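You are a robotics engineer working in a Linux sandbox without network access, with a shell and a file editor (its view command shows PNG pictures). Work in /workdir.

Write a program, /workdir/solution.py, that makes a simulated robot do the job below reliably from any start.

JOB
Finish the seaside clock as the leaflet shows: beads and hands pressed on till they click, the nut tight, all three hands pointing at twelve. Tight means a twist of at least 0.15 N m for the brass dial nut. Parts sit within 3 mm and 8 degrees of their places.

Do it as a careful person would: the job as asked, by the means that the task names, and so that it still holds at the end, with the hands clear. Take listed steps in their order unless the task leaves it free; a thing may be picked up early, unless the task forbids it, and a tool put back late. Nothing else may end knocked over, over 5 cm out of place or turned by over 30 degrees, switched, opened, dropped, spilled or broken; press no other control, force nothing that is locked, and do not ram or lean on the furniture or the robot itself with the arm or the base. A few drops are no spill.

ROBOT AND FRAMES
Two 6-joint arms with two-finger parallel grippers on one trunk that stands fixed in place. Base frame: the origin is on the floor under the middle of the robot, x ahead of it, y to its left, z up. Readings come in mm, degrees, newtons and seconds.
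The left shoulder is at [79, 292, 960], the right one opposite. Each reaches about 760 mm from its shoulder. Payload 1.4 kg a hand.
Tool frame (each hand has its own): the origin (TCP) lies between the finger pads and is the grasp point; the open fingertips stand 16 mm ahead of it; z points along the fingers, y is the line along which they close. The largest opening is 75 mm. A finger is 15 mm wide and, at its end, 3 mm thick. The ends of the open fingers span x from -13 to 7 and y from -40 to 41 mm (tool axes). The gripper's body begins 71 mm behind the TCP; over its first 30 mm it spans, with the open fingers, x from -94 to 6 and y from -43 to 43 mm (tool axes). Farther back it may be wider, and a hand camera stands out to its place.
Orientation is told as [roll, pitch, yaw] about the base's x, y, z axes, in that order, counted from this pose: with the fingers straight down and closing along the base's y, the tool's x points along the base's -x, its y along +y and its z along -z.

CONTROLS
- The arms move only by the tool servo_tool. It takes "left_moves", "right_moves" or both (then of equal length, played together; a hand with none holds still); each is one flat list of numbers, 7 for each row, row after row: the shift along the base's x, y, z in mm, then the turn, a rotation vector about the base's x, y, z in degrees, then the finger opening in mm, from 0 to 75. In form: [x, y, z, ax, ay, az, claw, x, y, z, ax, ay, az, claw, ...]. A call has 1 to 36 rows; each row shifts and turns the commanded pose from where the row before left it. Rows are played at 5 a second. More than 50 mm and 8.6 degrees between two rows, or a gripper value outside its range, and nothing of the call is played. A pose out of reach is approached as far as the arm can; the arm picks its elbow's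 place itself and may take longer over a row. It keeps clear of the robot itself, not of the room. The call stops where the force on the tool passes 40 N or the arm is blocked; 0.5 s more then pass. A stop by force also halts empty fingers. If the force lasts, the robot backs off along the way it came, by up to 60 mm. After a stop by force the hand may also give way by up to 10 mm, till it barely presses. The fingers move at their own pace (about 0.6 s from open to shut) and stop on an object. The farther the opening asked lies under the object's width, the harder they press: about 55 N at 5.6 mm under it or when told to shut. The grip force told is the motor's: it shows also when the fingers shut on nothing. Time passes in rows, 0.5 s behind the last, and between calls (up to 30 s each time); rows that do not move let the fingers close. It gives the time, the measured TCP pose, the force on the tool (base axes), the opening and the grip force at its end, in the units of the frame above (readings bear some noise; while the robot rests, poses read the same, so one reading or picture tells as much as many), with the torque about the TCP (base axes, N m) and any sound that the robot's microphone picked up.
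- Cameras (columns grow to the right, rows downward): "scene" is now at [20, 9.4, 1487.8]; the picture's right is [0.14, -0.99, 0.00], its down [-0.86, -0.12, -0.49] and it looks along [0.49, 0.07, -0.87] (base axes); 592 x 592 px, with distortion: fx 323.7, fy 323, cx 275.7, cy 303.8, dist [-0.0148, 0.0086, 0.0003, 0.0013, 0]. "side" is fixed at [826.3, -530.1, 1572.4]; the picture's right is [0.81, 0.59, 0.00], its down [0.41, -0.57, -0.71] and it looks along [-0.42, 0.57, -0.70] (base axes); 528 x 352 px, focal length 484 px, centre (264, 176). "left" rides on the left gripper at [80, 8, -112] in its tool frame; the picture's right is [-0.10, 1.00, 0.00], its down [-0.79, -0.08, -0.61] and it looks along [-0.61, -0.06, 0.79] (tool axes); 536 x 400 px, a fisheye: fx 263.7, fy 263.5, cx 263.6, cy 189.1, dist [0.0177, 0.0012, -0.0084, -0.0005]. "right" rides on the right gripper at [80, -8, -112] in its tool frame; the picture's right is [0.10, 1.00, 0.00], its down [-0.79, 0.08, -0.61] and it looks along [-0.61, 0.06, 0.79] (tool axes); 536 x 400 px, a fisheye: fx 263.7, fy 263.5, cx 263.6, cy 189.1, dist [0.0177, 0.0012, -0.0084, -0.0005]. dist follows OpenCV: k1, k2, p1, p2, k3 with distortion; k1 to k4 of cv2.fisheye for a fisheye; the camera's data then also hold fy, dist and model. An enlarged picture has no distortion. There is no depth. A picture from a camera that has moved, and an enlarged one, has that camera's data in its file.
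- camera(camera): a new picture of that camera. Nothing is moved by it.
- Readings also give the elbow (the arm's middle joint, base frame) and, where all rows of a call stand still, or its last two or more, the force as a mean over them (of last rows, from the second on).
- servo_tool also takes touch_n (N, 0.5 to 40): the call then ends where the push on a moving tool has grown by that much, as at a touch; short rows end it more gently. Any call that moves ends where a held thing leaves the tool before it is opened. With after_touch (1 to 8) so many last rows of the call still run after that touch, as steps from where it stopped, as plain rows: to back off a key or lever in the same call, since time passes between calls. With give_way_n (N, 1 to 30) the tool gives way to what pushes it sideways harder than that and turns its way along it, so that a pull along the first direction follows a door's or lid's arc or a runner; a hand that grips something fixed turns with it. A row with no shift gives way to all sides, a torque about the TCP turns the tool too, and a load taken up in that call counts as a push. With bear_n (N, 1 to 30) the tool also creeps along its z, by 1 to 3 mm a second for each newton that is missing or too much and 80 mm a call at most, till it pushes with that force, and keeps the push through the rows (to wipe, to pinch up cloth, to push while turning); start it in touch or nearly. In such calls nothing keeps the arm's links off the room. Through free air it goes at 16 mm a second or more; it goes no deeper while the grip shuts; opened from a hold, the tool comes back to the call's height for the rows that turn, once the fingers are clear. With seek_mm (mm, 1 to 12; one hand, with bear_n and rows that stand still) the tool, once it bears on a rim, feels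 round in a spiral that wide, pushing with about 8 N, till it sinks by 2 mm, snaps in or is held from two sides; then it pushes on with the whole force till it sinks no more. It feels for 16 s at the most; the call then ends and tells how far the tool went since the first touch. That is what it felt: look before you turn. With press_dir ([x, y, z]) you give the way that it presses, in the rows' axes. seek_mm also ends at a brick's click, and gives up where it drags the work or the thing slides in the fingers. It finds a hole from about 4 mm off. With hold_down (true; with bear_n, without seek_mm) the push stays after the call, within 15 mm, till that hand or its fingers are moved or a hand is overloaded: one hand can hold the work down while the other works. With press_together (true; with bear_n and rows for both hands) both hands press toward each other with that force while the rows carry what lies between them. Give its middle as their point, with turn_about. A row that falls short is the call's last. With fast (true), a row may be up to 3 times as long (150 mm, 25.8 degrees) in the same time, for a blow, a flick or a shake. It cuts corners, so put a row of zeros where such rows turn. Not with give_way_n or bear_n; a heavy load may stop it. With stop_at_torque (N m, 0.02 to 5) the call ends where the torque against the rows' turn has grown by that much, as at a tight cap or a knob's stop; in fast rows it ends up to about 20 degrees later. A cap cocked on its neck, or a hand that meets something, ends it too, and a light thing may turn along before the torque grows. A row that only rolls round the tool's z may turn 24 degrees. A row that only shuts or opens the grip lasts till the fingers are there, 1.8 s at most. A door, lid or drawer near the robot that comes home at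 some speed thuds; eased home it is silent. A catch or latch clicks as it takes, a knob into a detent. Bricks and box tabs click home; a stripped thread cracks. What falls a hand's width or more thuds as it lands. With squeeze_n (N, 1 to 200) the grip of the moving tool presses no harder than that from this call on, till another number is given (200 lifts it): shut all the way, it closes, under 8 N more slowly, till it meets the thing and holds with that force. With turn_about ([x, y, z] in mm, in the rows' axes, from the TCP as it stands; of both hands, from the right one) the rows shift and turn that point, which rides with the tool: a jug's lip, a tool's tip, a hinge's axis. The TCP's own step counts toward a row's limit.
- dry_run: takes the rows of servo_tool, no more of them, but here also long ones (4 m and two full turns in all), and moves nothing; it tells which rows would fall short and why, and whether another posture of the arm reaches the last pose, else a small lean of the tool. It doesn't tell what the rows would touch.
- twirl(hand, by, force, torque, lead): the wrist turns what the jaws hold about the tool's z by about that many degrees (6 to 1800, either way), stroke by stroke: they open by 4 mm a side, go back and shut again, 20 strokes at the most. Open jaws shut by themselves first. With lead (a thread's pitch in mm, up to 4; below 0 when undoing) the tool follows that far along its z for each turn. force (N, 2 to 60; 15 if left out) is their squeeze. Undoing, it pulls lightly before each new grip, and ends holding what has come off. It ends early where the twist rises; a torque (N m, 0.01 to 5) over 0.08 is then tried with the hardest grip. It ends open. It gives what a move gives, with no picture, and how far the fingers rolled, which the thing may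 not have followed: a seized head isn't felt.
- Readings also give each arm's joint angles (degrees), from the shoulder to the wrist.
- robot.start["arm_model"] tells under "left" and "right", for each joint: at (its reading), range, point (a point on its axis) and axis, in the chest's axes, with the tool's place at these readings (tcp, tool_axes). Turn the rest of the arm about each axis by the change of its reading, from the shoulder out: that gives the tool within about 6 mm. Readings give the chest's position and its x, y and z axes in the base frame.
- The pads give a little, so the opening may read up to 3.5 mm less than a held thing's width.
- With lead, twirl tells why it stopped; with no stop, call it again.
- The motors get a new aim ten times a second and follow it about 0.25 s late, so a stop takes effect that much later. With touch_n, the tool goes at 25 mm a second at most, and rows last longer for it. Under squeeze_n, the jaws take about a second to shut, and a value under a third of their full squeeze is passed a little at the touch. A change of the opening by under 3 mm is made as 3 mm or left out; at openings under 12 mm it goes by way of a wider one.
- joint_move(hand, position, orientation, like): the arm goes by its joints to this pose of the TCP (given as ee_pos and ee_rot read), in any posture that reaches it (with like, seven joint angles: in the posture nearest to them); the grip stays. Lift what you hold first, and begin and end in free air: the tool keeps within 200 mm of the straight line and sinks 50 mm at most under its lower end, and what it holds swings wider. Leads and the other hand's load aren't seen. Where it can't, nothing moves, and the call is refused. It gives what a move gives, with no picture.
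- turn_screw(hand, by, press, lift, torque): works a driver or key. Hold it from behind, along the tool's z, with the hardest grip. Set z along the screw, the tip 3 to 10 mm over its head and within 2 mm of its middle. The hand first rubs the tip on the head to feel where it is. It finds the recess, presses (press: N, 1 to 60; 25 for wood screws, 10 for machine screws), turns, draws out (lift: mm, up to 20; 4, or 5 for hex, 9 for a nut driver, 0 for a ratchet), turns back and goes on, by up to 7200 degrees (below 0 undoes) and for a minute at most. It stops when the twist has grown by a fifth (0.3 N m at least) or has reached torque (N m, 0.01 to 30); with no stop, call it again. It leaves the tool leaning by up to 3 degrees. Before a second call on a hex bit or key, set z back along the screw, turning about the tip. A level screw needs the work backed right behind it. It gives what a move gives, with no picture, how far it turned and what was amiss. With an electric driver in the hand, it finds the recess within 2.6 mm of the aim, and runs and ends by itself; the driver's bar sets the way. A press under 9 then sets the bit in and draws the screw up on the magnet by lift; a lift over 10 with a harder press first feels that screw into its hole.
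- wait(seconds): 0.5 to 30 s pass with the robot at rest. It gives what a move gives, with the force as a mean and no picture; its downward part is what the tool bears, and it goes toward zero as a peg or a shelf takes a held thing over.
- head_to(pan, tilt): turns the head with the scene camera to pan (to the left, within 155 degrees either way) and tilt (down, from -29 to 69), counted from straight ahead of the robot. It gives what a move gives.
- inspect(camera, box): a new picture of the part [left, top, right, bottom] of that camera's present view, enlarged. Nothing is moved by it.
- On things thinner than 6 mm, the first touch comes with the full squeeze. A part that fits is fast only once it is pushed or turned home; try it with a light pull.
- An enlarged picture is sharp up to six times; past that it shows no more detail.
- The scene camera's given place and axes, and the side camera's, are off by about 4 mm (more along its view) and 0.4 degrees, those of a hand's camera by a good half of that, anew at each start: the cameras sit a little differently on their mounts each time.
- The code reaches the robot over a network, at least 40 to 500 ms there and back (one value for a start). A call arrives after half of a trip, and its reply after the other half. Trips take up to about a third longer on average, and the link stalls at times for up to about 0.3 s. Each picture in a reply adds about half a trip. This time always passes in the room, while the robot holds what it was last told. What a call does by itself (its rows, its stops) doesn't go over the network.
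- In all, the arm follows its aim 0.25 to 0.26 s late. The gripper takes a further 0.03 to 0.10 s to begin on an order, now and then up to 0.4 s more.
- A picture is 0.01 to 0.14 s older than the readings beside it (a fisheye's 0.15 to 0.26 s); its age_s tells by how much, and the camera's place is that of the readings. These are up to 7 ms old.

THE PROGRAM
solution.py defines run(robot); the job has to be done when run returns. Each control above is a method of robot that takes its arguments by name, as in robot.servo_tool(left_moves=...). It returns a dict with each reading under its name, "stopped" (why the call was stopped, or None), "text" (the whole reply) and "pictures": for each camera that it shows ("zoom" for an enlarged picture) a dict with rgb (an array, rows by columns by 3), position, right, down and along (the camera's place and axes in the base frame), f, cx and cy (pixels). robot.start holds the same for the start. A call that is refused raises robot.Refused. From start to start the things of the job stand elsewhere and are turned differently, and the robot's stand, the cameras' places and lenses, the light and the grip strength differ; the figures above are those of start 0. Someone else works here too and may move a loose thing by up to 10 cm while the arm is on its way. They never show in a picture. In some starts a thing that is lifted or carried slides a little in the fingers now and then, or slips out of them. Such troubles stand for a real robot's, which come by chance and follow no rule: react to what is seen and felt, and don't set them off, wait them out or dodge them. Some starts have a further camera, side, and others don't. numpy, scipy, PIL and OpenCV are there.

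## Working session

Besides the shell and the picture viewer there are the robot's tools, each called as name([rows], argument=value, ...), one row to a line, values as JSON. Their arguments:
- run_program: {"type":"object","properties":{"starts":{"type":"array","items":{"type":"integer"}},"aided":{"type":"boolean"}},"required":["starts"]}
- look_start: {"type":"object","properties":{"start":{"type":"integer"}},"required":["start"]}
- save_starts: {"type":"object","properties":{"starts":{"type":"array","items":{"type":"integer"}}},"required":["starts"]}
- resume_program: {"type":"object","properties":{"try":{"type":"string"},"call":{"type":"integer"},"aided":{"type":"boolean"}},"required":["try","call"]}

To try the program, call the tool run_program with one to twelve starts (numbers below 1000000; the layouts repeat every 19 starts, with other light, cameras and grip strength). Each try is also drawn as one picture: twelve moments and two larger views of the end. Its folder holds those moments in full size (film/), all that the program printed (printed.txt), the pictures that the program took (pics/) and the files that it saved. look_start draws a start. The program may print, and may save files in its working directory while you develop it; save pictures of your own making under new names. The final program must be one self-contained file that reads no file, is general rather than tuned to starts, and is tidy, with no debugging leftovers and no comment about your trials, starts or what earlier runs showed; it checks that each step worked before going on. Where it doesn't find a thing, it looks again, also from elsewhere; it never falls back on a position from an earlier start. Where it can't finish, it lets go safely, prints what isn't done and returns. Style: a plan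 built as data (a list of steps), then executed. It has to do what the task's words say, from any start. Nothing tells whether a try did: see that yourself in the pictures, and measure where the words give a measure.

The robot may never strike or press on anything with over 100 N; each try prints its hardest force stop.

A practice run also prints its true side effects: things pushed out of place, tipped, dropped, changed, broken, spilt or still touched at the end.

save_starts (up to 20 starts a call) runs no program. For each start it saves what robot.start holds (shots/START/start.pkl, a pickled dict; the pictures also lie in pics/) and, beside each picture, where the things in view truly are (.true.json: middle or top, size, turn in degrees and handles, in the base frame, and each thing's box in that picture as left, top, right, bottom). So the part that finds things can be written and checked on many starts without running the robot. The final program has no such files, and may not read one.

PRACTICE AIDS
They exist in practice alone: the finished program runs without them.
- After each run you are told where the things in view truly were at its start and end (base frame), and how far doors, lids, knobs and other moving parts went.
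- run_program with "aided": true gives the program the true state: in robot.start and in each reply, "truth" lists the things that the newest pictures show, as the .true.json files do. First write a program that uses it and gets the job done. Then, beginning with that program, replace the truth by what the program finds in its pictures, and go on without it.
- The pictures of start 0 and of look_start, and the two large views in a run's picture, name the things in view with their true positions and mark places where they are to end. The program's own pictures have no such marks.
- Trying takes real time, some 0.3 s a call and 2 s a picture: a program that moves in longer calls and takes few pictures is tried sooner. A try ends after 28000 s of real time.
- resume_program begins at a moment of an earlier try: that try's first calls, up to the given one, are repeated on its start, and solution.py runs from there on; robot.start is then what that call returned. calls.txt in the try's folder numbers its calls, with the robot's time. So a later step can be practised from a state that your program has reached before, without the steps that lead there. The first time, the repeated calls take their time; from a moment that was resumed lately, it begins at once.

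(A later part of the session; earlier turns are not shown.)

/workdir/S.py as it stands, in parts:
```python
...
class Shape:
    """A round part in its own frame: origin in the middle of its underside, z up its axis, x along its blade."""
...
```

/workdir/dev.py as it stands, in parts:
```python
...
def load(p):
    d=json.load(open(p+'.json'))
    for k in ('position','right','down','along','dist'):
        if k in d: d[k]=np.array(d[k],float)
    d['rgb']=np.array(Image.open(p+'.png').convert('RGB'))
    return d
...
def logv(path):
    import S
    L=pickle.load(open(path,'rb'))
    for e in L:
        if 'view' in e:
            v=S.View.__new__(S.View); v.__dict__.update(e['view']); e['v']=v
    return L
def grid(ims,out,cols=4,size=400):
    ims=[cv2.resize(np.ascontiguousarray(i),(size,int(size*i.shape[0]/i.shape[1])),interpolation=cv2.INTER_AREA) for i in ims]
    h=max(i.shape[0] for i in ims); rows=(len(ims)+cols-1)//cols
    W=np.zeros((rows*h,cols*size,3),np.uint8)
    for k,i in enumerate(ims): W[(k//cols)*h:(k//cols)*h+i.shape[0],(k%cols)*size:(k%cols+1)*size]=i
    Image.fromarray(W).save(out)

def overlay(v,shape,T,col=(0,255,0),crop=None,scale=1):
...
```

run_program(starts=[0], aided=true)

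```text
start 0: the program ran to its end; ended at 286 s after 213 calls; force stops 0; side effects: none; picture: runs/008_start0/film.png
truly, at the start (base frame, mm): white dial collar middle [273.0, 404.0, 761.0], turned -82.0 degrees; red flower bead middle [407.0, -160.0, 757.0], turned -82.0 degrees; pink flower bead middle [355.0, -27.0, 757.0], turned -65.0 degrees; white flower bead middle [456.0, -44.0, 757.0], turned -82.0 degrees; yellow flower bead middle [302.0, -253.0, 746.0], turned 39.0 degrees; white flower bead middle [392.0, -53.0, 757.0], turned -82.0 degrees; pink flower bead middle [505.0, -87.0, 757.0], turned -175.0 degrees; yellow flower bead middle [522.0, -8.0, 757.0], turned 152.0 degrees; pink flower bead middle [385.0, -119.0, 757.0], turned 171.0 degrees; white flower bead middle [319.0, -129.0, 757.0], turned -80.0 degrees; yellow flower bead middle [286.0, -76.0, 757.0], turned 147.0 degrees; white flower bead middle [451.0, -212.0, 746.0], turned 70.0 degrees; pink flower bead middle [385.0, 0.0, 757.0], turned -82.0 degrees; brass dial nut middle [257.0, 253.0, 755.0], turned 163.0 degrees; hour hand middle [382.0, 444.0, 762.0], turned -82.0 degrees; minute hand middle [402.0, 381.0, 762.0], turned -82.0 degrees
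truly, at the end (base frame, mm): white dial collar middle [273.0, 404.0, 761.0], turned -82.0 degrees; red flower bead middle [407.0, -160.0, 757.0], turned -82.0 degrees; pink flower bead middle [417.0, 49.0, 779.0], turned -126.0 degrees; white flower bead middle [331.0, 64.0, 757.0], turned -110.0 degrees; yellow flower bead middle [302.0, -253.0, 746.0], turned 39.0 degrees; white flower bead middle [392.0, -53.0, 757.0], turned -82.0 degrees; pink flower bead middle [505.0, -87.0, 757.0], turned -175.0 degrees; yellow flower bead middle [427.0, 76.0, 779.0], turned 166.0 degrees; pink flower bead middle [385.0, -118.0, 757.0], turned 171.0 degrees; white flower bead middle [319.0, -129.0, 757.0], turned -80.0 degrees; yellow flower bead middle [287.0, -76.0, 757.0], turned 147.0 degrees; white flower bead middle [451.0, -212.0, 746.0], turned 70.0 degrees; pink flower bead middle [356.0, 111.0, 779.0], turned -50.0 degrees; brass dial nut middle [258.0, 254.0, 755.0], turned 163.0 degrees; hour hand middle [383.0, 445.0, 762.0], turned -82.0 degrees; minute hand middle [402.0, 382.0, 762.0], turned -82.0 degrees
27.5, 45.2] F [3.2, 4.3, -1.4] g 16.6 54.6  
bear20 215.7 [425.8, 72.6, 788.4] [0.7, -32.4, 46.3] F [-3.3, -2.9, 10.8] g 16.6 55.1  [('left_mean force', [2.21, 0.15, 0.86]), ('right_mean force', [-2.54, -3.0, 9.56]), ('the right tool went since the first touch', [0.5, 0.6, 0.0])]
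     at [ 4.35  3.01 -3.29] [-2.54, -3.0, 9.56]
  sight False [0. 0. 0. 0. 0. 0.]
  pressed 0.36 0.56 [-0.1  0.1 -0.1 -1.4  1.8 -0. ]
  on pin [ 4.26  3.07 -3.38] [-0.04 -0.01  1.  ]
open 217.9 [426.9, 72.1, 788.3] [0.7, -32.5, 46.3] F [-1.4, -2.0, 9.4] g 25.6 0.2  [('left_mean force', [2.21, 0.24, 0.73]), ('right_mean force', [-1.68, -1.89, 9.03])]
     at [ 4.82  3.34 -3.07] [-1.68, -1.89, 9.03]
  after 0.33 0.56 [ 1.3  3.5 -1.1  0.2 -0.4  0. ]
--- white flower bead 5 seek 498.25361646456 471.5421508200513 10
  fit 0.75 0.86 [-1.3 -0.5 -2.3  0.  -0.1 -0. ]
  settle False [[0.51, -0.77, 0.6], [-0.38, 1.24, 1.18], [-0.23, 0.97, 1.08], [0.17, 1.22, 1.42], [0.18, 1.22, 1.41]]
  fit 0.63 0.8 [-1.5  0.9  0.7  0.1 -0.2  0. ]
  grip 16.6 54.6
lifted 234.6 [455.1, -48.7, 817.2] [2.9, -8.2, 31.3] F [0.7, 0.2, -1.6] g 16.6 55.0  
  held 0.47 0.64 [ 3.3  0.5 -3.5  0.5 -0.8 -0. ]
  held [-0.   0.5 20.9] [-0.15  0.01 -0.99]
  sight False [0. 0. 0. 0. 0. 0.]
  held 0.53 0.69 [-0.4 -0.4  1.   1.7  0.2 -0. ]
  settle False [[2.39, 0.68, -4.87], [2.01, 0.73, -4.94], [1.64, 0.64, -4.75], [1.74, 0.37, -4.63], [1.75, 0.38, -3.82], [0.73, 1.14, -3.67], [0.7, 0.95, -3.57], [0.7, 0.85, -3.47], [0.84, 0.9, -3.44]]
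  sight False [0. 0. 0. 0. 0. 0.]
  settle False [[0.84, 0.9, -3.44], [0.75, 0.76, -3.31], [0.62, 0.58, -3.31], [0.73, 0.63, -2.89], [0.46, 0.43, -2.52], [0.39, 0.47, -1.89], [0.28, 0.29, -2.11], [0.18, 0.09, -2.16], [0.37, 0.12, -1.57]]
hover 259.2 [352.2, 99.4, 801.8] [1.8, -6.7, 53.4] F [-1.6, -1.9, 19.9] g 16.6 54.7  
bear20 276.2 [352.2, 99.2, 801.9] [1.1, -12.8, 52.9] F [-1.3, -2.3, 9.4] g 16.6 54.8  [('left_mean force', [2.21, 0.15, 0.77]), ('right_mean force', [-1.17, -0.45, 11.11]), ('the right tool went since the first touch', [0.3, 0.3, -0.3])]
     at [0.92 1.15 9.31] [-1.17, -0.45, 11.11]
  sight False [0. 0. 0. 0. 0. 0.]
  pressed 0.51 0.68 [ 0.3  0.3 -0.2  1.5 -1.   0. ]
  on pin [1.19 1.49 9.07] [-0.09 -0.11  0.99]
open 278.5 [350.3, 96.3, 791.4] [1.1, -11.9, 52.9] F [-3.7, -3.9, 7.0] g 26.6 0.0  [('left_mean force', [2.2, 0.16, 0.74]), ('right_mean force', [-2.64, -3.01, 7.67])]
     at [-1.24 -1.8  -0.81] [-2.64, -3.01, 7.67]
  after 0.45 0.68 [ 2.5  6.9  2.2  1.9 -1.3  0. ]
```

```bash
cd /workdir && cut -c1-330 runs/008_start0/printed.txt | sed "s/('left_mean force', [^)]*), //" | head -110
```

```text
left mount [ 1.27  1.1  -0.8 ] stiction [0.14 0.4  0.48 0.23 0.42 0.4 ]
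right mount [ 4.22  0.07 -1.6 ] stiction [0.2  0.41 0.46 0.24 0.25 0.2 ]
right True [-2.8  4.6 -1.3 -0.8 -2.7  0.6]
right True [ 0.6 -1.4  1.8  0.3 -0.8 -0. ]
right True [ 1.1 -0.3 -0.5 -0.  -0.  -0.3]
[300, -300, 770] 0 0 right hand would fall short: row 11, 12, 13, 14, 15, 16 (row 11: the arm would meet the robot's body; short by 5.0 mm and 0.0 degrees; no clear posture reaches the last pose from here)
[300, -100, 770] 0 0 right hand would fall short: row 15, 16 (row 15: the arm would meet the robot's body; short by 11.0 mm and 0.0 degrees; no clear posture reaches the last pose from here)
[330, -300, 770] 0 30 right hand would fall short: row 3, 4, 5, 6, 7, 8, 9, 10, 11, 12, 13, 14, 15, 16 (row 3: the arm would meet the robot's body; short by 4.0 mm and 0.0 degrees; no clear posture reaches the last pose from here)
dict_keys(['stopped', 'text', 'right hand would fall short', 'truth', 'pictures'])
--- pink flower bead 6 rows 519.8421826853352 442.2951503238533 20
  fit 0.73 0.81 [-1.4  0.3 -0.3  0.2 -0.2 -0. ]
  settle True [[0.45, 2.16, 0.16], [-0.39, 0.11, 0.04]]
  fit 0.55 0.73 [-0.6  0.5 -0.   0.2 -0.2 -0. ]
  grip 17.0 55.0
lifted 61.5 [382.9, -3.9, 822.4] [2.4, -18.6, 41.8] F [-1.1, -1.0, -1.5] g 17.0 55.4  
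  held 0.43 0.67 [ 3.8  2.5 -3.5  0.4 -1.1 -0. ]
  held [ 1.6  0.4 23.3] [-0.32  0.01 -0.95]
  sight True [ 2.7 -1.7 -1.1 -0.2 -0.   0.1]
  held 0.5 0.7 [ 0.1  0.3 -0.3  0.2  0.3 -0. ]
  settle False [[-4.5, 1.3, -3.92], [-0.72, 2.28, 1.61], [0.1, 1.3, 4.08], [1.35, 2.87, 1.88], [-0.73, -1.43, -1.88], [0.27, -0.14, -1.82], [-0.16, -0.29, -1.85], [-0.13, 0.19, -1.18], [0.02, 0.13, -0.98]]
  sight True [-0.   0.1  0.4  0.  -0.  -0.1]
  settle False [[0.04, -0.03, -1.41], [1.06, 1.52, 1.75], [0.74, 1.03, 1.86], [-0.17, -0.35, 0.16], [-0.51, -1.0, 2.03], [1.35, 2.17, 2.34], [-1.96, -2.8, -3.29], [0.53, 0.95, 0.71], [0.83, 1.41, 1.66]]
hover 86.6 [336.1, 130.4, 803.6] [5.0, -15.7, 56.4] F [-3.5, -5.3, 0.6] g 17.0 55.0  
row 88.0 [336.1, 130.5, 803.5] [5.0, -15.7, 56.4] F [-2.1, -2.2, 1.1] g 17.0 55.3  [('right_mean force', [-1.38, -2.2, 0.9])]
     at [-0.79 -1.34  4.73] [-1.38, -2.2, 0.9]
row 89.4 [336.1, 130.7, 801.8] [5.0, -15.7, 56.4] F [-1.5, -1.4, 0.6] g 17.0 54.8  [('right_mean force', [-1.34, -1.47, 1.29])]
     at [-0.7  -1.21  3.03] [-1.34, -1.47, 1.29]
row 90.8 [336.3, 131.2, 800.9] [5.0, -15.8, 56.4] F [-1.0, -1.7, 1.9] g 17.0 54.6  [('right_mean force', [-1.46, -1.78, 2.44])]
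     at [-0.39 -0.75  2.14] [-1.46, -1.78, 2.44]
row 92.2 [336.0, 131.4, 800.8] [5.0, -15.8, 56.5] F [1.0, 0.5, 3.1] g 17.0 54.4  [('right_mean force', [0.44, 0.51, 3.68])]
     at [-0.38 -0.75  2.04] [0.44, 0.51, 3.68]
row 93.6 [336.1, 131.4, 800.7] [5.0, -15.8, 56.5] F [1.0, 1.1, 5.7] g 17.0 54.9  [('right_mean force', [0.13, 0.56, 5.37])]
     at [-0.35 -0.71  1.94] [0.13, 0.56, 5.37]
row 95.0 [336.2, 131.4, 800.6] [5.0, -15.8, 56.4] F [-1.3, -1.2, 4.9] g 17.0 55.1  [('right_mean force', [-2.19, -2.75, 5.35])]
     at [-0.32 -0.66  1.84] [-2.19, -2.75, 5.35]
row 96.4 [336.2, 131.4, 800.4] [5.0, -15.8, 56.4] F [-0.8, -2.1, 4.7] g 17.0 55.1  [('right_mean force', [-0.74, -0.88, 5.65])]
     at [-0.32 -0.66  1.64] [-0.74, -0.88, 5.65]
row 97.8 [336.2, 131.5, 800.1] [5.0, -15.8, 56.4] F [-1.2, 0.0, 6.4] g 17.0 55.5  [('right_mean force', [-0.51, -0.82, 6.69])]
     at [-0.27 -0.6   1.33] [-0.51, -0.82, 6.69]
row 99.2 [336.3, 131.5, 800.0] [5.0, -15.8, 56.4] F [-1.8, -0.9, 7.6] g 17.0 55.1  [('right_mean force', [-1.78, -2.19, 8.11])]
     at [-0.24 -0.55  1.23] [-1.78, -2.19, 8.11]
row 100.6 [336.2, 131.6, 799.9] [5.0, -15.8, 56.4] F [-1.1, 0.0, 8.7] g 17.0 54.8  [('right_mean force', [-0.51, -0.58, 8.14])]
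     at [-0.23 -0.53  1.13] [-0.51, -0.58, 8.14]
row 101.9 [336.4, 131.6, 799.8] [5.0, -15.9, 56.4] F [0.9, 1.8, 11.0] g 17.0 55.2  [('right_mean force', [1.29, 1.99, 10.43])]
     at [-0.26 -0.57  0.53] [1.29, 1.99, 10.43]
row 103.3 [336.4, 131.7, 799.6] [5.0, -15.9, 56.4] F [0.9, 1.4, 9.7] g 17.0 55.4  [('right_mean force', [0.71, 1.46, 11.45])]
     at [-0.14 -0.4   0.66] [0.71, 1.46, 11.45]
  sight True [-0.1 -0.4  0.8  0.  -0.   0.1]
  pressed 0.48 0.66 [-0.4 -0.6  1.1  2.2 -0.5 -0. ]
  on pin [-0.63 -1.4   2.61] [ 0.04 -0.03  1.  ]
open 106.0 [338.9, 134.4, 792.9] [4.9, -16.5, 56.4] F [2.1, 2.0, 9.6] g 25.9 0.1  [('right_mean force', [0.76, 1.3, 8.56])]
     at [ 1.98  2.39 -4.95] [0.76, 1.3, 8.56]
  after 0.43 0.72 [ 1.   1.9 -1.2  3.2 -1.1  0. ]
--- pink flower bead 4 bear 499.22872379468583 401.9378061342327 20
  fit 0.76 0.87 [-0.5 -0.6 -1.7  0.  -0.1 -0. ]
  settle True [[-0.01, -0.6, 0.43]]
  fit 0.55 0.76 [-1.7 -0.1  0.8  0.2 -0.2  0. ]
  grip 16.6 55.2
lifted 118.4 [355.6, -29.9, 823.0] [3.0, -18.8, 41.5] F [-1.2, -1.2, -1.8] g 16.6 54.9  
  held 0.5 0.69 [ 3.5  2.8 -3.7  0.  -1.3 -0. ]
  held [ 2.6  0.3 21.9] [-0.32  0.02 -0.95]
  sight True [-0.1  0.5  1.2  0.2  0.1  0.1]
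  held 0.47 0.69 [ 0.3  0.5 -0.4  0.5  0.1 -0. ]
  settle False [[1.05, -1.74, -4.47], [-0.75, 2.49, 0.92], [0.28, 1.44, 4.04], [2.79, 3.16, 2.71], [1.8, 1.57, 0.85], [-1.58, -1.43, -0.86], [0.39, 1.33, -0.63], [-0.71, -0.42, -2.13], [-0.85, -0.48, -1.66]]
  sight True [ 0.5  0.2  0.6  0.   0.  -0.1]
  settle False [[-1.32, -0.64, -2.24], [-0.75, -0.74, 0.35], [-0.73, -0.71, 0.47], [0.02, 0.39, 1.03], [0.05, 0.7, 1.51], [-0.35, -0.26, 0.63], [-0.23, -0.13, 0.76], [-0.23, -0.13, 0.76], [0.03, 0.35, 0.74]]
hover 143.0 [383.8, 72.3, 802.4] [5.3, -16.2, 47.1] F [-3.7, -2.4, 0.7] g 16.6 54.9  
bear4 145.3 [386.3, 75.8, 792.4] [5.4, -17.0, 47.1] F [0.1, 0.5, 4.2] g 16.6 55.0  [('right_mean force', [-1.23, -0.91, 3.0])]
     at [ 2.85  3.28 -3.8 ] [-1.23, -0.91, 3.0]
bear10 147.8 [386.2, 76.1, 791.7] [5.4, -17.0, 47.1] F [-1.8, -1.1, 10.5] g 16.6 55.3  [('right_mean force', [-0.07, -0.15, 9.28])]
     at [ 2.96  3.4  -4.51] [-0.07, -0.15, 9.28]
bear20 150.1 [385.9, 76.4, 790.6] [5.4, -17.1, 47.1] F [-4.1, -4.1, 16.5] g 16.6 54.9  [('right_mean force', [-2.2, -2.13, 16.15])]
     at [ 2.99  3.44 -5.59] [-2.2, -2.13, 16.15]
bear28 152.5 [386.1, 77.1, 789.0] [5.6, -17.2, 47.1] F [-7.4, -8.5, 25.9] g 17.0 55.4  [('right_mean force', [-7.06, -7.25, 23.64])]
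     at [ 2.99  4.34 -7.21] [-7.06, -7.25, 23.64]
  sight True [-0.3 -0.5  3.   0.1  0.   0.1]
  pressed 0.49 0.64 [-0.8 -1.3  2.   1.6 -2.9 -0. ]
  on pin [ 1.89  2.57 -2.2 ] [-0.02 -0.05  1.  ]
open 155.2 [383.7, 79.9, 788.9] [6.2, -17.1, 47.0] F [-7.1, -7.8, 25.1] g 25.6 0.1  [('right_mean force', [-8.3, -7.32, 25.95])]
     at [ 1.63  5.52 -4.39] [-8.3, -7.32, 25.95]
  after 0.49 0.75 [ 0.7  1.4 -0.9  2.6 -1.1 -0. ]
--- yellow flower bead 3 seek 522.3918361867493 546.5418556707253 30
  fit 0.74 0.81 [-0.4  0.4 -3.3  0.1 -0.2  0. ]
  settle False [[2.23, -0.11, 0.41], [2.1, 0.36, 0.9], [-0.54, -1.02, 1.26], [-0.57, -1.04, 1.16], [-1.13, -0.15, 1.47]]
  fit 0.54 0.61 [-0.8 -1.2  0.2  0.2 -0.3  0. ]
  grip 16.6 55.3
lifted 172.4 [523.8, -9.3, 816.1] [1.7, -29.2, 31.2] F [-0.6, -0.4, -1.7] g 16.6 55.0  
  held 0.55 0.64 [ 2.6  1.5 -0.7  0.9 -2.3 -0. ]
  held [ 6.2  0.3 18.1] [-0.46 -0.01 -0.89]
  sight False [0. 0. 0. 0. 0. 0.]
  held 0.49 0.75 [ 1.1  1.4 -1.5 -1.7  1.3 -0. ]
  settle False [[-5.49, -5.56, -15.45], [1.69, 0.89, 3.83], [1.07, 1.53, 3.91], [1.08, 1.54, 3.55], [0.46, 0.91, 3.2], [-0.58, -0.63, 0.11], [-0.41, -0.46, 0.0], [-0.56, -0.65, -0.29], [-0.56, -0.65, -0.29]]
  sight False [0. 0. 0. 0. 0. 0.]
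  settle False [[-0.56, -0.65, -0.29], [2.11, 2.04, -0.32], [0.09, -0.08, -1.4], [-1.85, -1.98, -4.43], [-2.12, -2.22, -2.58], [0.06, 0.03, 0.72], [0.08, 0.05, 0.71], [1.16, 0.57, 1.96], [1.08, 0.93, 1.63]]
hover 196.5 [421.8, 69.2, 797.4] [1.5, -27.5, 45.2] F [3.2, 4.3, -1.4] g 16.6 54.6  
bear20 215.7 [425.8, 72.6, 788.4] [0.7, -32.4, 46.3] F [-3.3, -2.9, 10.8] g 16.6 55.1  [('right_mean force', [-2.54, -3.0, 9.56]), ('the right tool went since the first touch', [0.5, 0.6, 0.0])]
     at [ 4.35  3.01 -3.29] [-2.54, -3.0, 9.56]
  sight False [0. 0. 0. 0. 0. 0.]
  pressed 0.36 0.56 [-0.1  0.1 -0.1 -1.4  1.8 -0. ]
  on pin [ 4.26  3.07 -3.38] [-0.04 -0.01  1.  ]
open 217.9 [426.9, 72.1, 788.3] [0.7, -32.5, 46.3] F [-1.4, -2.0, 9.4] g 25.6 0.2  [('right_mean force', [-1.68, -1.89, 9.03])]
     at [ 4.82  3.34 -3.07] [-1.68, -1.89, 9.03]
  after 0.33 0.56 [ 1.3  3.5 -1.1  0.2 -0.4  0. ]
--- white flower bead 5 seek 498.25361646456 471.5421508200513 10
  fit 0.75 0.86 [-1.3 -0.5 -2.3  0.  -0.1 -0. ]
  settle False [[0.51, -0.77, 0.6], [-0.38, 1.24, 1.18], [-0.23, 0.97, 1.08], [0.17, 1.22, 1.42], [0.18, 1.22, 1.41]]
  fit 0.63 0.8 [-1.5  0.9  0.7  0.1 -0.2  0. ]
  grip 16.6 54.6
lifted 234.6 [455.1, -48.7, 817.2] [2.9, -8.2, 31.3] F [0.7, 0.2, -1.6] g 16.6 55.0  
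  held 0.47 0.64 [ 3.3  0.5 -3.5  0.5 -0.8 -0. ]
```

```bash
cd /workdir && cat src/[a-e]_*.py > S.py; cat >> dev.py <<'EOF'
def shape_of(e):
    import S
    sh=S.Shape.__new__(S.Shape); sh.__dict__.update(e['shape']); return sh
EOF
python -c "
from dev import *
L=logv('runs/008_start0/log.pkl')
ims=[]
for e in L:
    if 'shape' in e and e['tag']!='x':
        im=overlay(e['v'],shape_of(e),e['T']); cv2.putText(im,e['tag'],(10,40),0,1.3,(255,0,0),3); ims.append(im)
grid(ims,'pics/g.png',6,260)
"
```

```text
(no output)
```

View /workdir/pics/g.png

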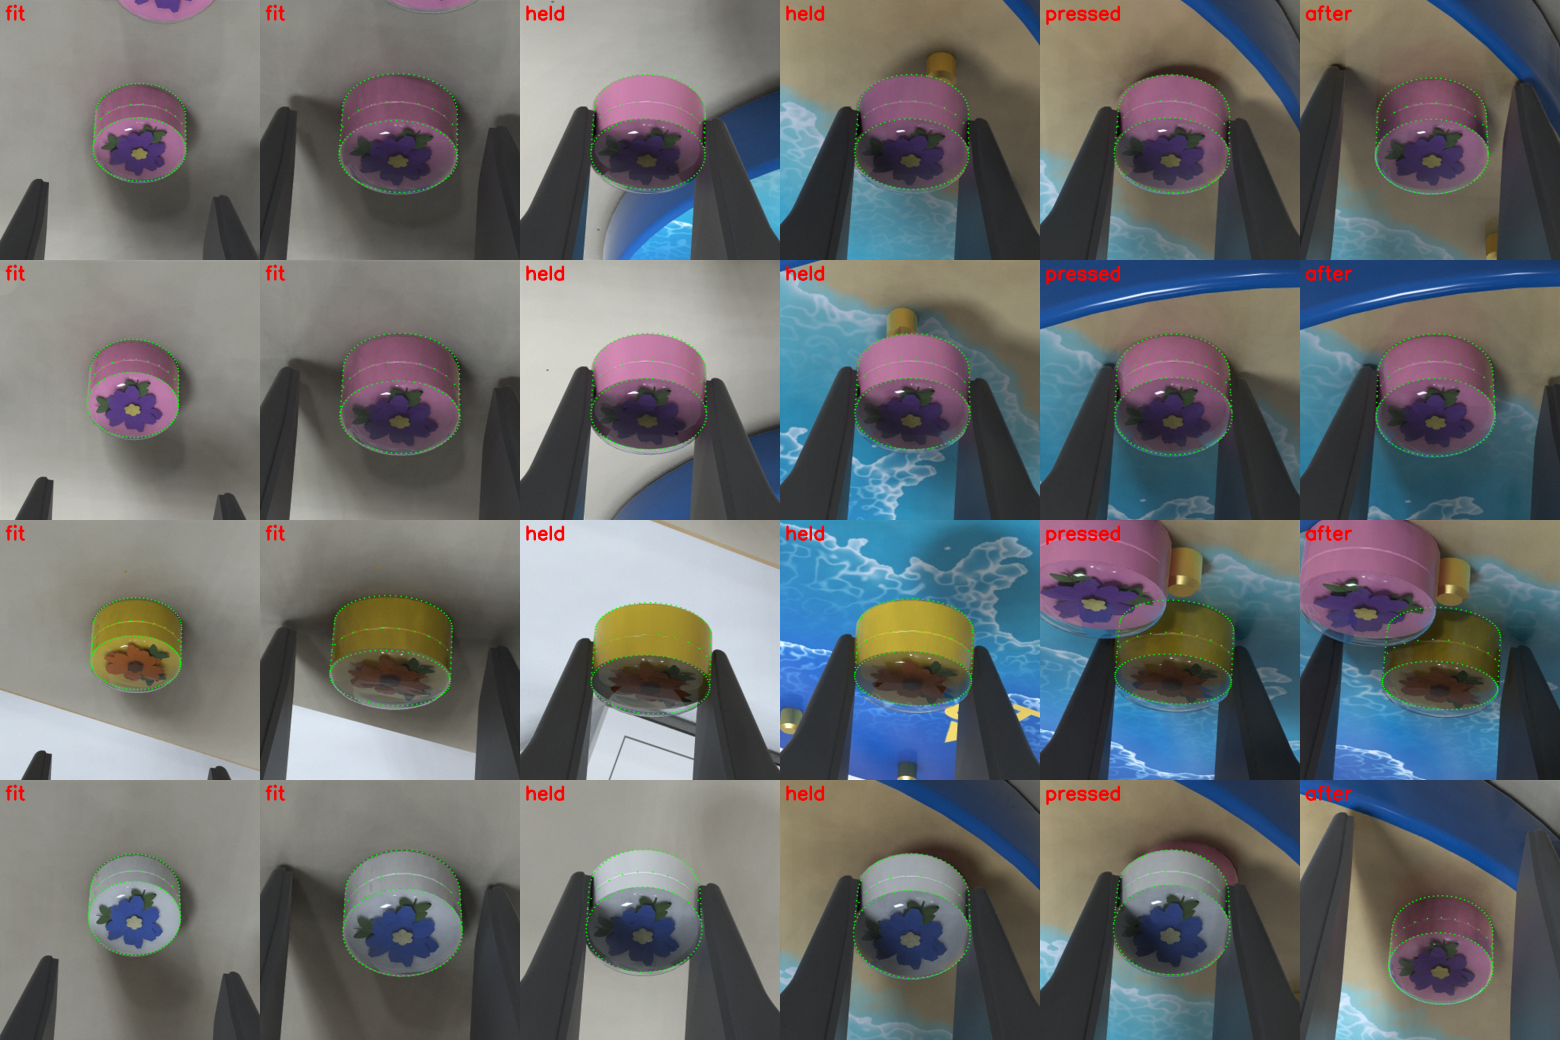

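View /workdir/runs/008_start0/film.png

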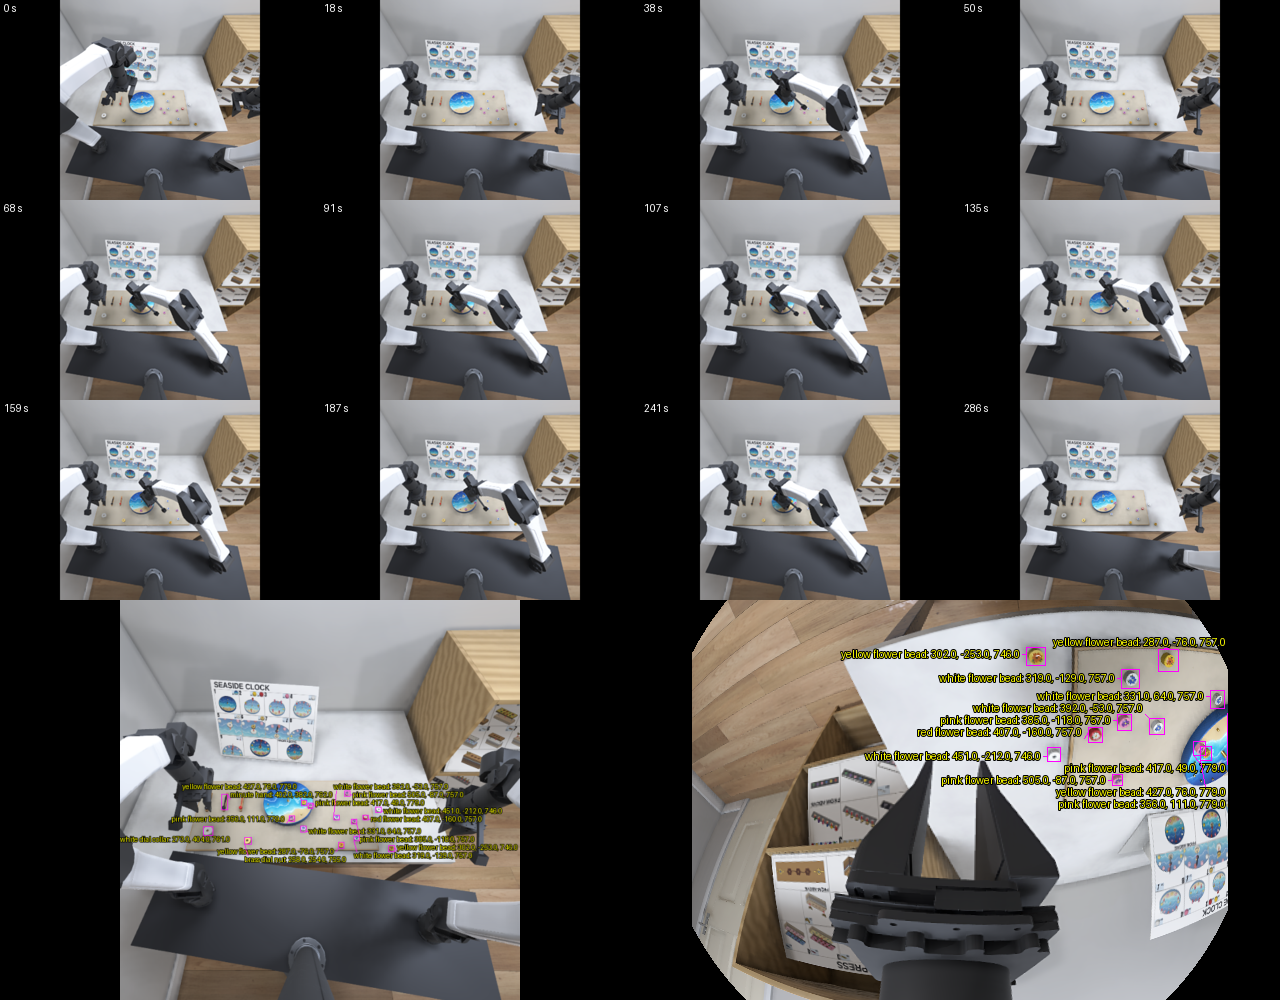

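```bash
cd /workdir && ls runs/008_start0/film; python -c "
from dev import *
fs=sorted(glob.glob('runs/008_start0/film/*.png'))
ims=[np.array(Image.open(f).convert('RGB')) for f in fs]
print([i.shape for i in ims])
grid([cv2.resize(ims[k][250:380,130:340],None,fx=4,fy=4,interpolation=cv2.INTER_CUBIC) for k in (1,11)],'pics/g.png',2,750)
"
```

```text
00_0s.png
01_18s.png
02_38s.png
03_50s.png
04_68s.png
05_91s.png
06_107s.png
07_135s.png
08_159s.png
09_187s.png
10_241s.png
11_286s.png
[(400, 640, 3), (400, 640, 3), (400, 640, 3), (400, 640, 3), (400, 640, 3), (400, 640, 3), (400, 640, 3), (400, 640, 3), (400, 640, 3), (400, 640, 3), (400, 640, 3), (400, 640, 3)]
```

View /workdir/pics/g.png

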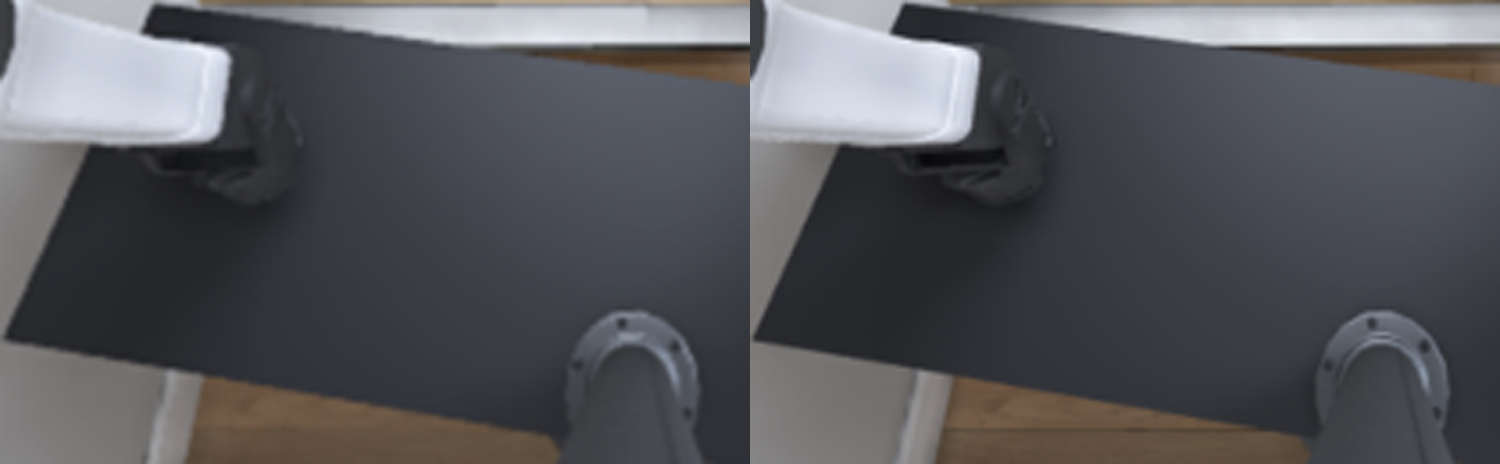

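```bash
cd /workdir && python -c "
from dev import *
fs=sorted(glob.glob('runs/008_start0/film/*.png'))
ims=[np.array(Image.open(f).convert('RGB')) for f in fs]
grid([cv2.resize(ims[k][165:255,230:380],None,fx=4,fy=4,interpolation=cv2.INTER_CUBIC) for k in (1,11)],'pics/g.png',2,500)
"
```

```text
(no output)
```

View /workdir/pics/g.png

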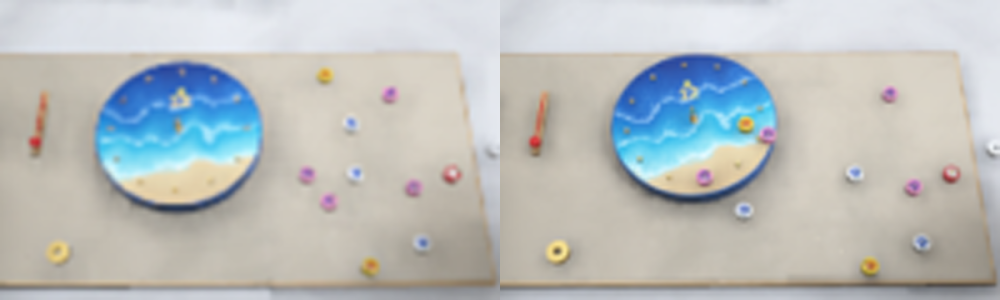

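```bash
cd /workdir && ls runs/; python -c "
import pickle,numpy as np,glob
np.set_printoptions(suppress=True,precision=2,linewidth=200)
L=pickle.load(open(glob.glob('runs/006*/log.pkl')[0],'rb'))
c0,q0=L[0]['c'],L[0]['q']
for k in range(1,84):
    e=L[k];p=L[k-1]
    print(k,e['c']-p['c'],e['q']-(p['q2'] if p['q2'] is not None else p['q']),'lag',e['c']-e['q'],'' if e['q2'] is None else e['q2']-e['q'])
"
```

```text
002_start0
003_start0
004_start0
004_start15
004_start4
005_start0
006_start0
007_start0
007_start4
008_start0
1 [0.25 0.   0.   0.   0.   0.  ] [ 0.2  -0.05  0.    0.05 -0.05 -0.19] lag [ 0.12 -0.01  0.01  0.   -0.01  0.37] 
2 [0.25 0.   0.   0.   0.   0.  ] [ 0.05  0.07 -0.03 -0.04  0.14  0.15] lag [ 0.32 -0.07  0.04  0.04 -0.14  0.22] 
3 [0.25 0.   0.   0.   0.   0.  ] [ 0.29 -0.04  0.02  0.03  0.    0.01] lag [ 0.28 -0.03  0.02  0.01 -0.15  0.21] 
4 [0.25 0.   0.   0.   0.   0.  ] [ 0.29  0.    0.05 -0.05  0.    0.01] lag [ 0.24 -0.03 -0.03  0.06 -0.15  0.2 ] 
5 [0.25 0.   0.   0.   0.   0.  ] [ 0.28 -0.   -0.02  0.02 -0.02 -0.08] lag [ 0.21 -0.03 -0.01  0.04 -0.13  0.28] [0. 0. 0. 0. 0. 0.]
6 [-0.25  0.    0.    0.    0.    0.  ] [-0.01  0.02 -0.   -0.02  0.    0.01] lag [-0.03 -0.05 -0.01  0.05 -0.13  0.27] 
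7 [-0.25  0.    0.    0.    0.    0.  ] [-0.18  0.02 -0.05  0.03 -0.   -0.02] lag [-0.1  -0.06  0.04  0.02 -0.13  0.29] 
8 [-0.25  0.    0.    0.    0.    0.  ] [-0.11  0.03 -0.06  0.02 -0.02 -0.08] lag [-0.23 -0.1   0.1  -0.   -0.11  0.37] 
9 [-0.25  0.    0.    0.    0.    0.  ] [-0.24 -0.01  0.05 -0.03  0.01  0.04] lag [-0.24 -0.08  0.05  0.03 -0.12  0.33] 
10 [-0.25  0.    0.    0.    0.    0.  ] [-0.33  0.02  0.07 -0.09  0.01  0.03] lag [-0.16 -0.1  -0.01  0.12 -0.13  0.3 ] [ 0.01 -0.01  0.01 -0.   -0.   -0.01]
11 [-0.25  0.    0.    0.    0.    0.  ] [-0.29 -0.01 -0.07  0.07 -0.   -0.01] lag [-0.13 -0.09  0.04  0.05 -0.12  0.32] 
12 [-0.25  0.    0.    0.    0.    0.  ] [-0.35 -0.02 -0.    0.02  0.04  0.14] lag [-0.04 -0.08  0.04  0.04 -0.15  0.18] 
13 [-0.25  0.    0.    0.    0.    0.  ] [-0.12  0.05 -0.   -0.05 -0.02 -0.08] lag [-0.17 -0.13  0.05  0.08 -0.14  0.26] 
14 [-0.25  0.    0.    0.    0.    0.  ] [-0.23  0.04 -0.01 -0.03  0.01  0.03] lag [-0.19 -0.17  0.06  0.11 -0.14  0.23] 
15 [-0.25  0.    0.    0.    0.    0.  ] [-0.22 -0.06 -0.05  0.01 -0.12 -0.08] lag [-0.22 -0.1   0.1   0.1  -0.02  0.31] [-0.    0.09 -0.12  0.14  0.    0.  ]
16 [0.25 0.   0.   0.   0.   0.  ] [ 0.12 -0.05  0.11 -0.16 -0.   -0.02] lag [-0.09 -0.14  0.12  0.13 -0.02  0.33] 
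17 [0.25 0.   0.   0.   0.   0.  ] [ 0.07  0.09 -0.13  0.14  0.11  0.03] lag [ 0.1  -0.23  0.25 -0.01 -0.13  0.3 ] 
18 [0.25 0.   0.   0.   0.   0.  ] [ 0.15 -0.14  0.17 -0.14 -0.01 -0.04] lag [ 0.2  -0.1   0.07  0.13 -0.11  0.34] 
19 [0.25 0.   0.   0.   0.   0.  ] [ 0.31  0.11 -0.17  0.15 -0.   -0.01] lag [ 0.14 -0.21  0.24 -0.02 -0.11  0.35] 
20 [0.   0.25 0.   0.   0.   0.  ] [-0.02 -0.07  0.11 -0.34  0.    0.02] lag [ 0.17  0.11  0.13  0.32 -0.12  0.32] [ 0.    0.01  0.01 -0.02  0.    0.  ]
21 [0.   0.25 0.   0.   0.   0.  ] [ 0.17  0.14 -0.07 -0.07 -0.14 -0.17] lag [-0.01  0.21  0.19  0.41  0.03  0.49] 
22 [0.   0.25 0.   0.   0.   0.  ] [-0.04  0.56  0.05  0.19  0.02  0.03] lag [ 0.03 -0.1   0.13  0.22  0.01  0.46] 
23 [0.   0.25 0.   0.   0.   0.  ] [-0.05  0.04 -0.03 -0.11  0.01  0.04] lag [ 0.08  0.11  0.16  0.32 -0.    0.41] 
24 [0.   0.25 0.   0.   0.   0.  ] [ 0.07  0.12 -0.06 -0.06 -0.02 -0.07] lag [0.01 0.24 0.23 0.38 0.02 0.48] 
25 [0.   0.25 0.   0.   0.   0.  ] [-0.01  0.31  0.06  0.13  0.01  0.01] lag [0.02 0.18 0.17 0.25 0.01 0.47] [0. 0. 0. 0. 0. 0.]
26 [ 0.   -0.25  0.    0.    0.    0.  ] [ 0.01  0.01 -0.04  0.03 -0.   -0.01] lag [ 0.01 -0.07  0.2   0.22  0.01  0.48] 
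27 [ 0.   -0.25  0.    0.    0.    0.  ] [-0.03  0.02 -0.12  0.09  0.01  0.03] lag [ 0.04 -0.35  0.32  0.13  0.    0.45] 
28 [ 0.   -0.25  0.    0.    0.    0.  ] [-0.01 -0.02  0.03 -0.01  0.    0.01] lag [ 0.05 -0.58  0.29  0.14  0.    0.44] 
29 [ 0.   -0.25  0.    0.    0.    0.  ] [ 0.    0.03 -0.13 -0.19 -0.   -0.  ] lag [ 0.04 -0.86  0.43  0.33  0.01  0.44] 
30 [ 0.   -0.25  0.    0.    0.    0.  ] [ 0.09 -0.03  0.04  0.19 -0.12 -0.09] lag [-0.05 -1.08  0.39  0.14  0.12  0.53] [-0.05 -0.01  0.04 -0.03  0.13  0.14]
31 [ 0.   -0.25  0.    0.    0.    0.  ] [-0.04 -0.02 -0.06  0.17 -0.01 -0.06] lag [ 0.03 -1.3   0.4   0.    0.01  0.45] 
32 [ 0.   -0.25  0.    0.    0.    0.  ] [-0.04 -0.03 -0.04 -0.13  0.01  0.04] lag [ 0.08 -1.52  0.44  0.13 -0.    0.41] 
33 [ 0.   -0.25  0.    0.    0.    0.  ] [-0.   -0.13 -0.01  0.04 -0.02 -0.09] lag [ 0.08 -1.64  0.46  0.09  0.02  0.51] 
34 [ 0.   -0.25  0.    0.    0.    0.  ] [-0.06 -0.36  0.01  0.05  0.01  0.06] lag [ 0.14 -1.53  0.44  0.03  0.01  0.45] 
35 [ 0.   -0.25  0.    0.    0.    0.  ] [ 0.07 -0.22  0.    0.01  0.    0.03] lag [ 0.06 -1.56  0.44  0.02  0.    0.42] [-0.05  0.01  0.   -0.02 -0.01 -0.05]
36 [0.   0.25 0.   0.   0.   0.  ] [ 0.03  0.02 -0.05 -0.17 -0.01 -0.03] lag [ 0.08 -1.35  0.49  0.21  0.03  0.5 ] 
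37 [0.   0.25 0.   0.   0.   0.  ] [ 0.12 -0.01  0.25 -0.34 -0.01 -0.02] lag [-0.04 -1.09  0.24  0.55  0.03  0.52] 
38 [0.   0.25 0.   0.   0.   0.  ] [-0.1   0.08 -0.11  0.53  0.03  0.1 ] lag [ 0.07 -0.92  0.35  0.02  0.    0.42] 
39 [0.   0.25 0.   0.   0.   0.  ] [ 0.   -0.03  0.03 -0.1  -0.   -0.  ] lag [ 0.06 -0.64  0.32  0.12  0.    0.42] 
40 [0.   0.   0.25 0.   0.   0.  ] [ 0.06  0.01 -0.01  0.   -0.02 -0.06] lag [ 0.   -0.65  0.58  0.12  0.02  0.49] [-0.08  0.01  0.01 -0.02  0.02  0.08]
41 [0.   0.   0.25 0.   0.   0.  ] [ 0.03  0.01  0.47 -0.08 -0.   -0.03] lag [ 0.05 -0.67  0.35  0.22  0.    0.44] 
42 [0.   0.   0.25 0.   0.   0.  ] [-0.04 -0.02  0.34 -0.22  0.01  0.04] lag [ 0.08 -0.65  0.26  0.44 -0.    0.4 ] 
43 [0.   0.   0.25 0.   0.   0.  ] [ 0.07  0.    0.1   0.   -0.02 -0.07] lag [ 0.01 -0.65  0.41  0.44  0.01  0.47] 
44 [0.   0.   0.25 0.   0.   0.  ] [ 0.   -0.03  0.08  0.25 -0.1  -0.  ] lag [ 0.01 -0.62  0.58  0.19  0.11  0.48] 
45 [0.   0.   0.25 0.   0.   0.  ] [ 0.01  0.01  0.43 -0.15 -0.   -0.01] lag [-0.   -0.64  0.4   0.34  0.11  0.49] [ 0.01  0.02  0.02  0.06 -0.   -0.01]
46 [ 0.    0.   -0.25  0.    0.    0.  ] [ 0.02  0.01 -0.01  0.11 -0.   -0.02] lag [-0.03 -0.66  0.14  0.17  0.11  0.52] 
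47 [ 0.    0.   -0.25  0.    0.    0.  ] [-0.   -0.07 -0.22 -0.12 -0.    0.01] lag [-0.03 -0.59  0.11  0.29  0.12  0.51] 
48 [ 0.    0.   -0.25  0.    0.    0.  ] [-0.13  0.13 -0.45  0.21  0.    0.03] lag [ 0.1  -0.73  0.31  0.07  0.11  0.49] 
49 [ 0.    0.   -0.25  0.    0.    0.  ] [ 0.08 -0.1  -0.1  -0.3  -0.    0.02] lag [ 0.02 -0.63  0.15  0.38  0.11  0.47] 
50 [ 0.    0.   -0.25  0.    0.    0.  ] [ 0.08  0.05 -0.32  0.26 -0.02 -0.07] lag [-0.06 -0.68  0.22  0.11  0.13  0.54] [-0.01  0.01 -0.01  0.    0.    0.01]
51 [ 0.    0.   -0.25  0.    0.    0.  ] [-0.03 -0.06  0.06 -0.2   0.    0.03] lag [-0.02 -0.62 -0.08  0.31  0.12  0.5 ] 
52 [ 0.    0.   -0.25  0.    0.    0.  ] [-0.02 -0.03 -0.64  0.17  0.    0.02] lag [ 0.   -0.59  0.3   0.14  0.12  0.48] 
53 [ 0.    0.   -0.25  0.    0.    0.  ] [-0.07  0.03 -0.17 -0.07  0.22  0.07] lag [ 0.08 -0.62  0.22  0.21 -0.1   0.41] 
54 [ 0.    0.   -0.25  0.    0.    0.  ] [-0.01 -0.05 -0.13 -0.12 -0.05  0.21] lag [ 0.09 -0.57  0.1   0.32 -0.05  0.2 ] 
55 [ 0.    0.   -0.25  0.    0.    0.  ] [ 0.07  0.03 -0.08  0.05 -0.02 -0.07] lag [ 0.01 -0.61 -0.07  0.28 -0.03  0.28] [ 0.   -0.01 -0.01  0.02  0.    0.  ]
56 [0.   0.   0.25 0.   0.   0.  ] [-0.05  0.04  0.02 -0.16 -0.01 -0.05] lag [ 0.07 -0.64  0.17  0.42 -0.01  0.32] 
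57 [0.   0.   0.25 0.   0.   0.  ] [ 0.08 -0.03  0.03 -0.1   0.    0.02] lag [-0.02 -0.61  0.39  0.52 -0.02  0.3 ] 
58 [0.   0.   0.25 0.   0.   0.  ] [-0.07  0.02 -0.08  0.26 -0.08  0.07] lag [ 0.06 -0.63  0.72  0.26  0.06  0.23] 
59 [0.   0.   0.25 0.   0.   0.  ] [ 0.03  0.02  0.53 -0.15 -0.   -0.03] lag [ 0.03 -0.65  0.44  0.41  0.07  0.26] 
60 [0.   0.   0.   0.25 0.   0.  ] [-0.02  0.01  0.04  0.25  0.01  0.02] lag [ 0.05 -0.66  0.4   0.41  0.06  0.24] [ 0.01 -0.01  0.01 -0.   -0.   -0.01]
61 [0.   0.   0.   0.25 0.   0.  ] [-0.   -0.    0.05  0.05  0.   -0.  ] lag [ 0.03 -0.65  0.33  0.62  0.06  0.26] 
62 [0.   0.   0.   0.25 0.   0.  ] [-0.13 -0.02 -0.02  0.44 -0.01 -0.07] lag [ 0.17 -0.63  0.35  0.43  0.08  0.32] 
63 [0.   0.   0.   0.25 0.   0.  ] [ 0.1   0.01  0.09 -0.1   0.02  0.1 ] lag [ 0.06 -0.64  0.27  0.77  0.05  0.23] 
64 [0.   0.   0.   0.25 0.   0.  ] [ 0.04  0.   -0.04  0.34 -0.01 -0.04] lag [ 0.02 -0.64  0.31  0.68  0.06  0.27] 
65 [0.   0.   0.   0.25 0.   0.  ] [-0.03 -0.07  0.13  0.53  0.11  0.03] lag [ 0.05 -0.57  0.18  0.4  -0.05  0.24] [ 0.01  0.03 -0.06  0.12 -0.12 -0.11]
66 [ 0.    0.    0.   -0.25  0.    0.  ] [-0.    0.05 -0.17 -0.08 -0.    0.  ] lag [ 0.04 -0.65  0.41  0.1   0.08  0.35] 
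67 [ 0.    0.    0.   -0.25  0.    0.  ] [ 0.07 -0.04 -0.01 -0.45  0.    0.03] lag [-0.03 -0.61  0.42  0.29  0.07  0.32] 
68 [ 0.    0.    0.   -0.25  0.    0.  ] [-0.11 -0.    0.06 -0.05  0.13  0.11] lag [ 0.08 -0.6   0.36  0.1  -0.05  0.21] 
69 [ 0.    0.    0.   -0.25  0.    0.  ] [ 0.1   0.03  0.03 -0.67 -0.13 -0.09] lag [-0.02 -0.64  0.32  0.52  0.07  0.31] 
70 [ 0.    0.    0.   -0.25  0.    0.  ] [ 0.01 -0.01  0.01 -0.   -0.   -0.01] lag [-0.03 -0.63  0.31  0.27  0.08  0.32] [0. 0. 0. 0. 0. 0.]
71 [ 0.    0.    0.   -0.25  0.    0.  ] [0. 0. 0. 0. 0. 0.] lag [-0.03 -0.63  0.31  0.02  0.08  0.32] 
72 [ 0.    0.    0.   -0.25  0.    0.  ] [-0.14  0.02 -0.02 -0.2   0.11  0.04] lag [ 0.11 -0.65  0.33 -0.03 -0.03  0.28] 
73 [ 0.    0.    0.   -0.25  0.    0.  ] [ 0.14 -0.    0.06 -0.56 -0.11 -0.04] lag [-0.03 -0.65  0.27  0.28  0.08  0.32] 
74 [ 0.    0.    0.   -0.25  0.    0.  ] [ 0.01  0.01 -0.04  0.03 -0.   -0.01] lag [-0.03 -0.65  0.3   0.    0.08  0.32] 
75 [ 0.    0.    0.   -0.25  0.    0.  ] [ 0.04 -0.06  0.08 -0.42 -0.01 -0.03] lag [-0.07 -0.59  0.22  0.17  0.09  0.36] [0. 0. 0. 0. 0. 0.]
76 [0.   0.   0.   0.25 0.   0.  ] [-0.1   0.02 -0.1   0.28  0.03  0.09] lag [ 0.03 -0.61  0.32  0.14  0.07  0.26] 
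77 [0.   0.   0.   0.25 0.   0.  ] [ 0.04 -0.03  0.03  0.01 -0.01 -0.04] lag [-0.01 -0.58  0.3   0.38  0.08  0.3 ] 
78 [0.   0.   0.   0.25 0.   0.  ] [-0.06  0.    0.02 -0.02  0.02  0.06] lag [ 0.05 -0.58  0.28  0.66  0.06  0.24] 
79 [0.   0.   0.   0.25 0.   0.  ] [-0.12  0.06 -0.09  0.53 -0.02 -0.08] lag [ 0.17 -0.65  0.37  0.38  0.08  0.32] 
80 [0.   0.   0.   0.   0.25 0.  ] [ 0.2 -0.   0.  -0.  -0.  -0. ] lag [-0.03 -0.65  0.36  0.38  0.33  0.32] [-0.01  0.01 -0.01  0.    0.    0.01]
81 [0.   0.   0.   0.   0.25 0.  ] [-0.04  0.06  0.01  0.23  0.19 -0.05] lag [ 0.03 -0.71  0.36  0.16  0.39  0.36] 
82 [0.   0.   0.   0.   0.25 0.  ] [-0.04 -0.13  0.16 -0.14  0.41  0.04] lag [ 0.07 -0.59  0.2   0.29  0.23  0.32] 
83 [0.   0.   0.   0.   0.25 0.  ] [ 0.12  0.01 -0.04  0.03 -0.03 -0.11] lag [-0.05 -0.6   0.24  0.26  0.51  0.44] 
```

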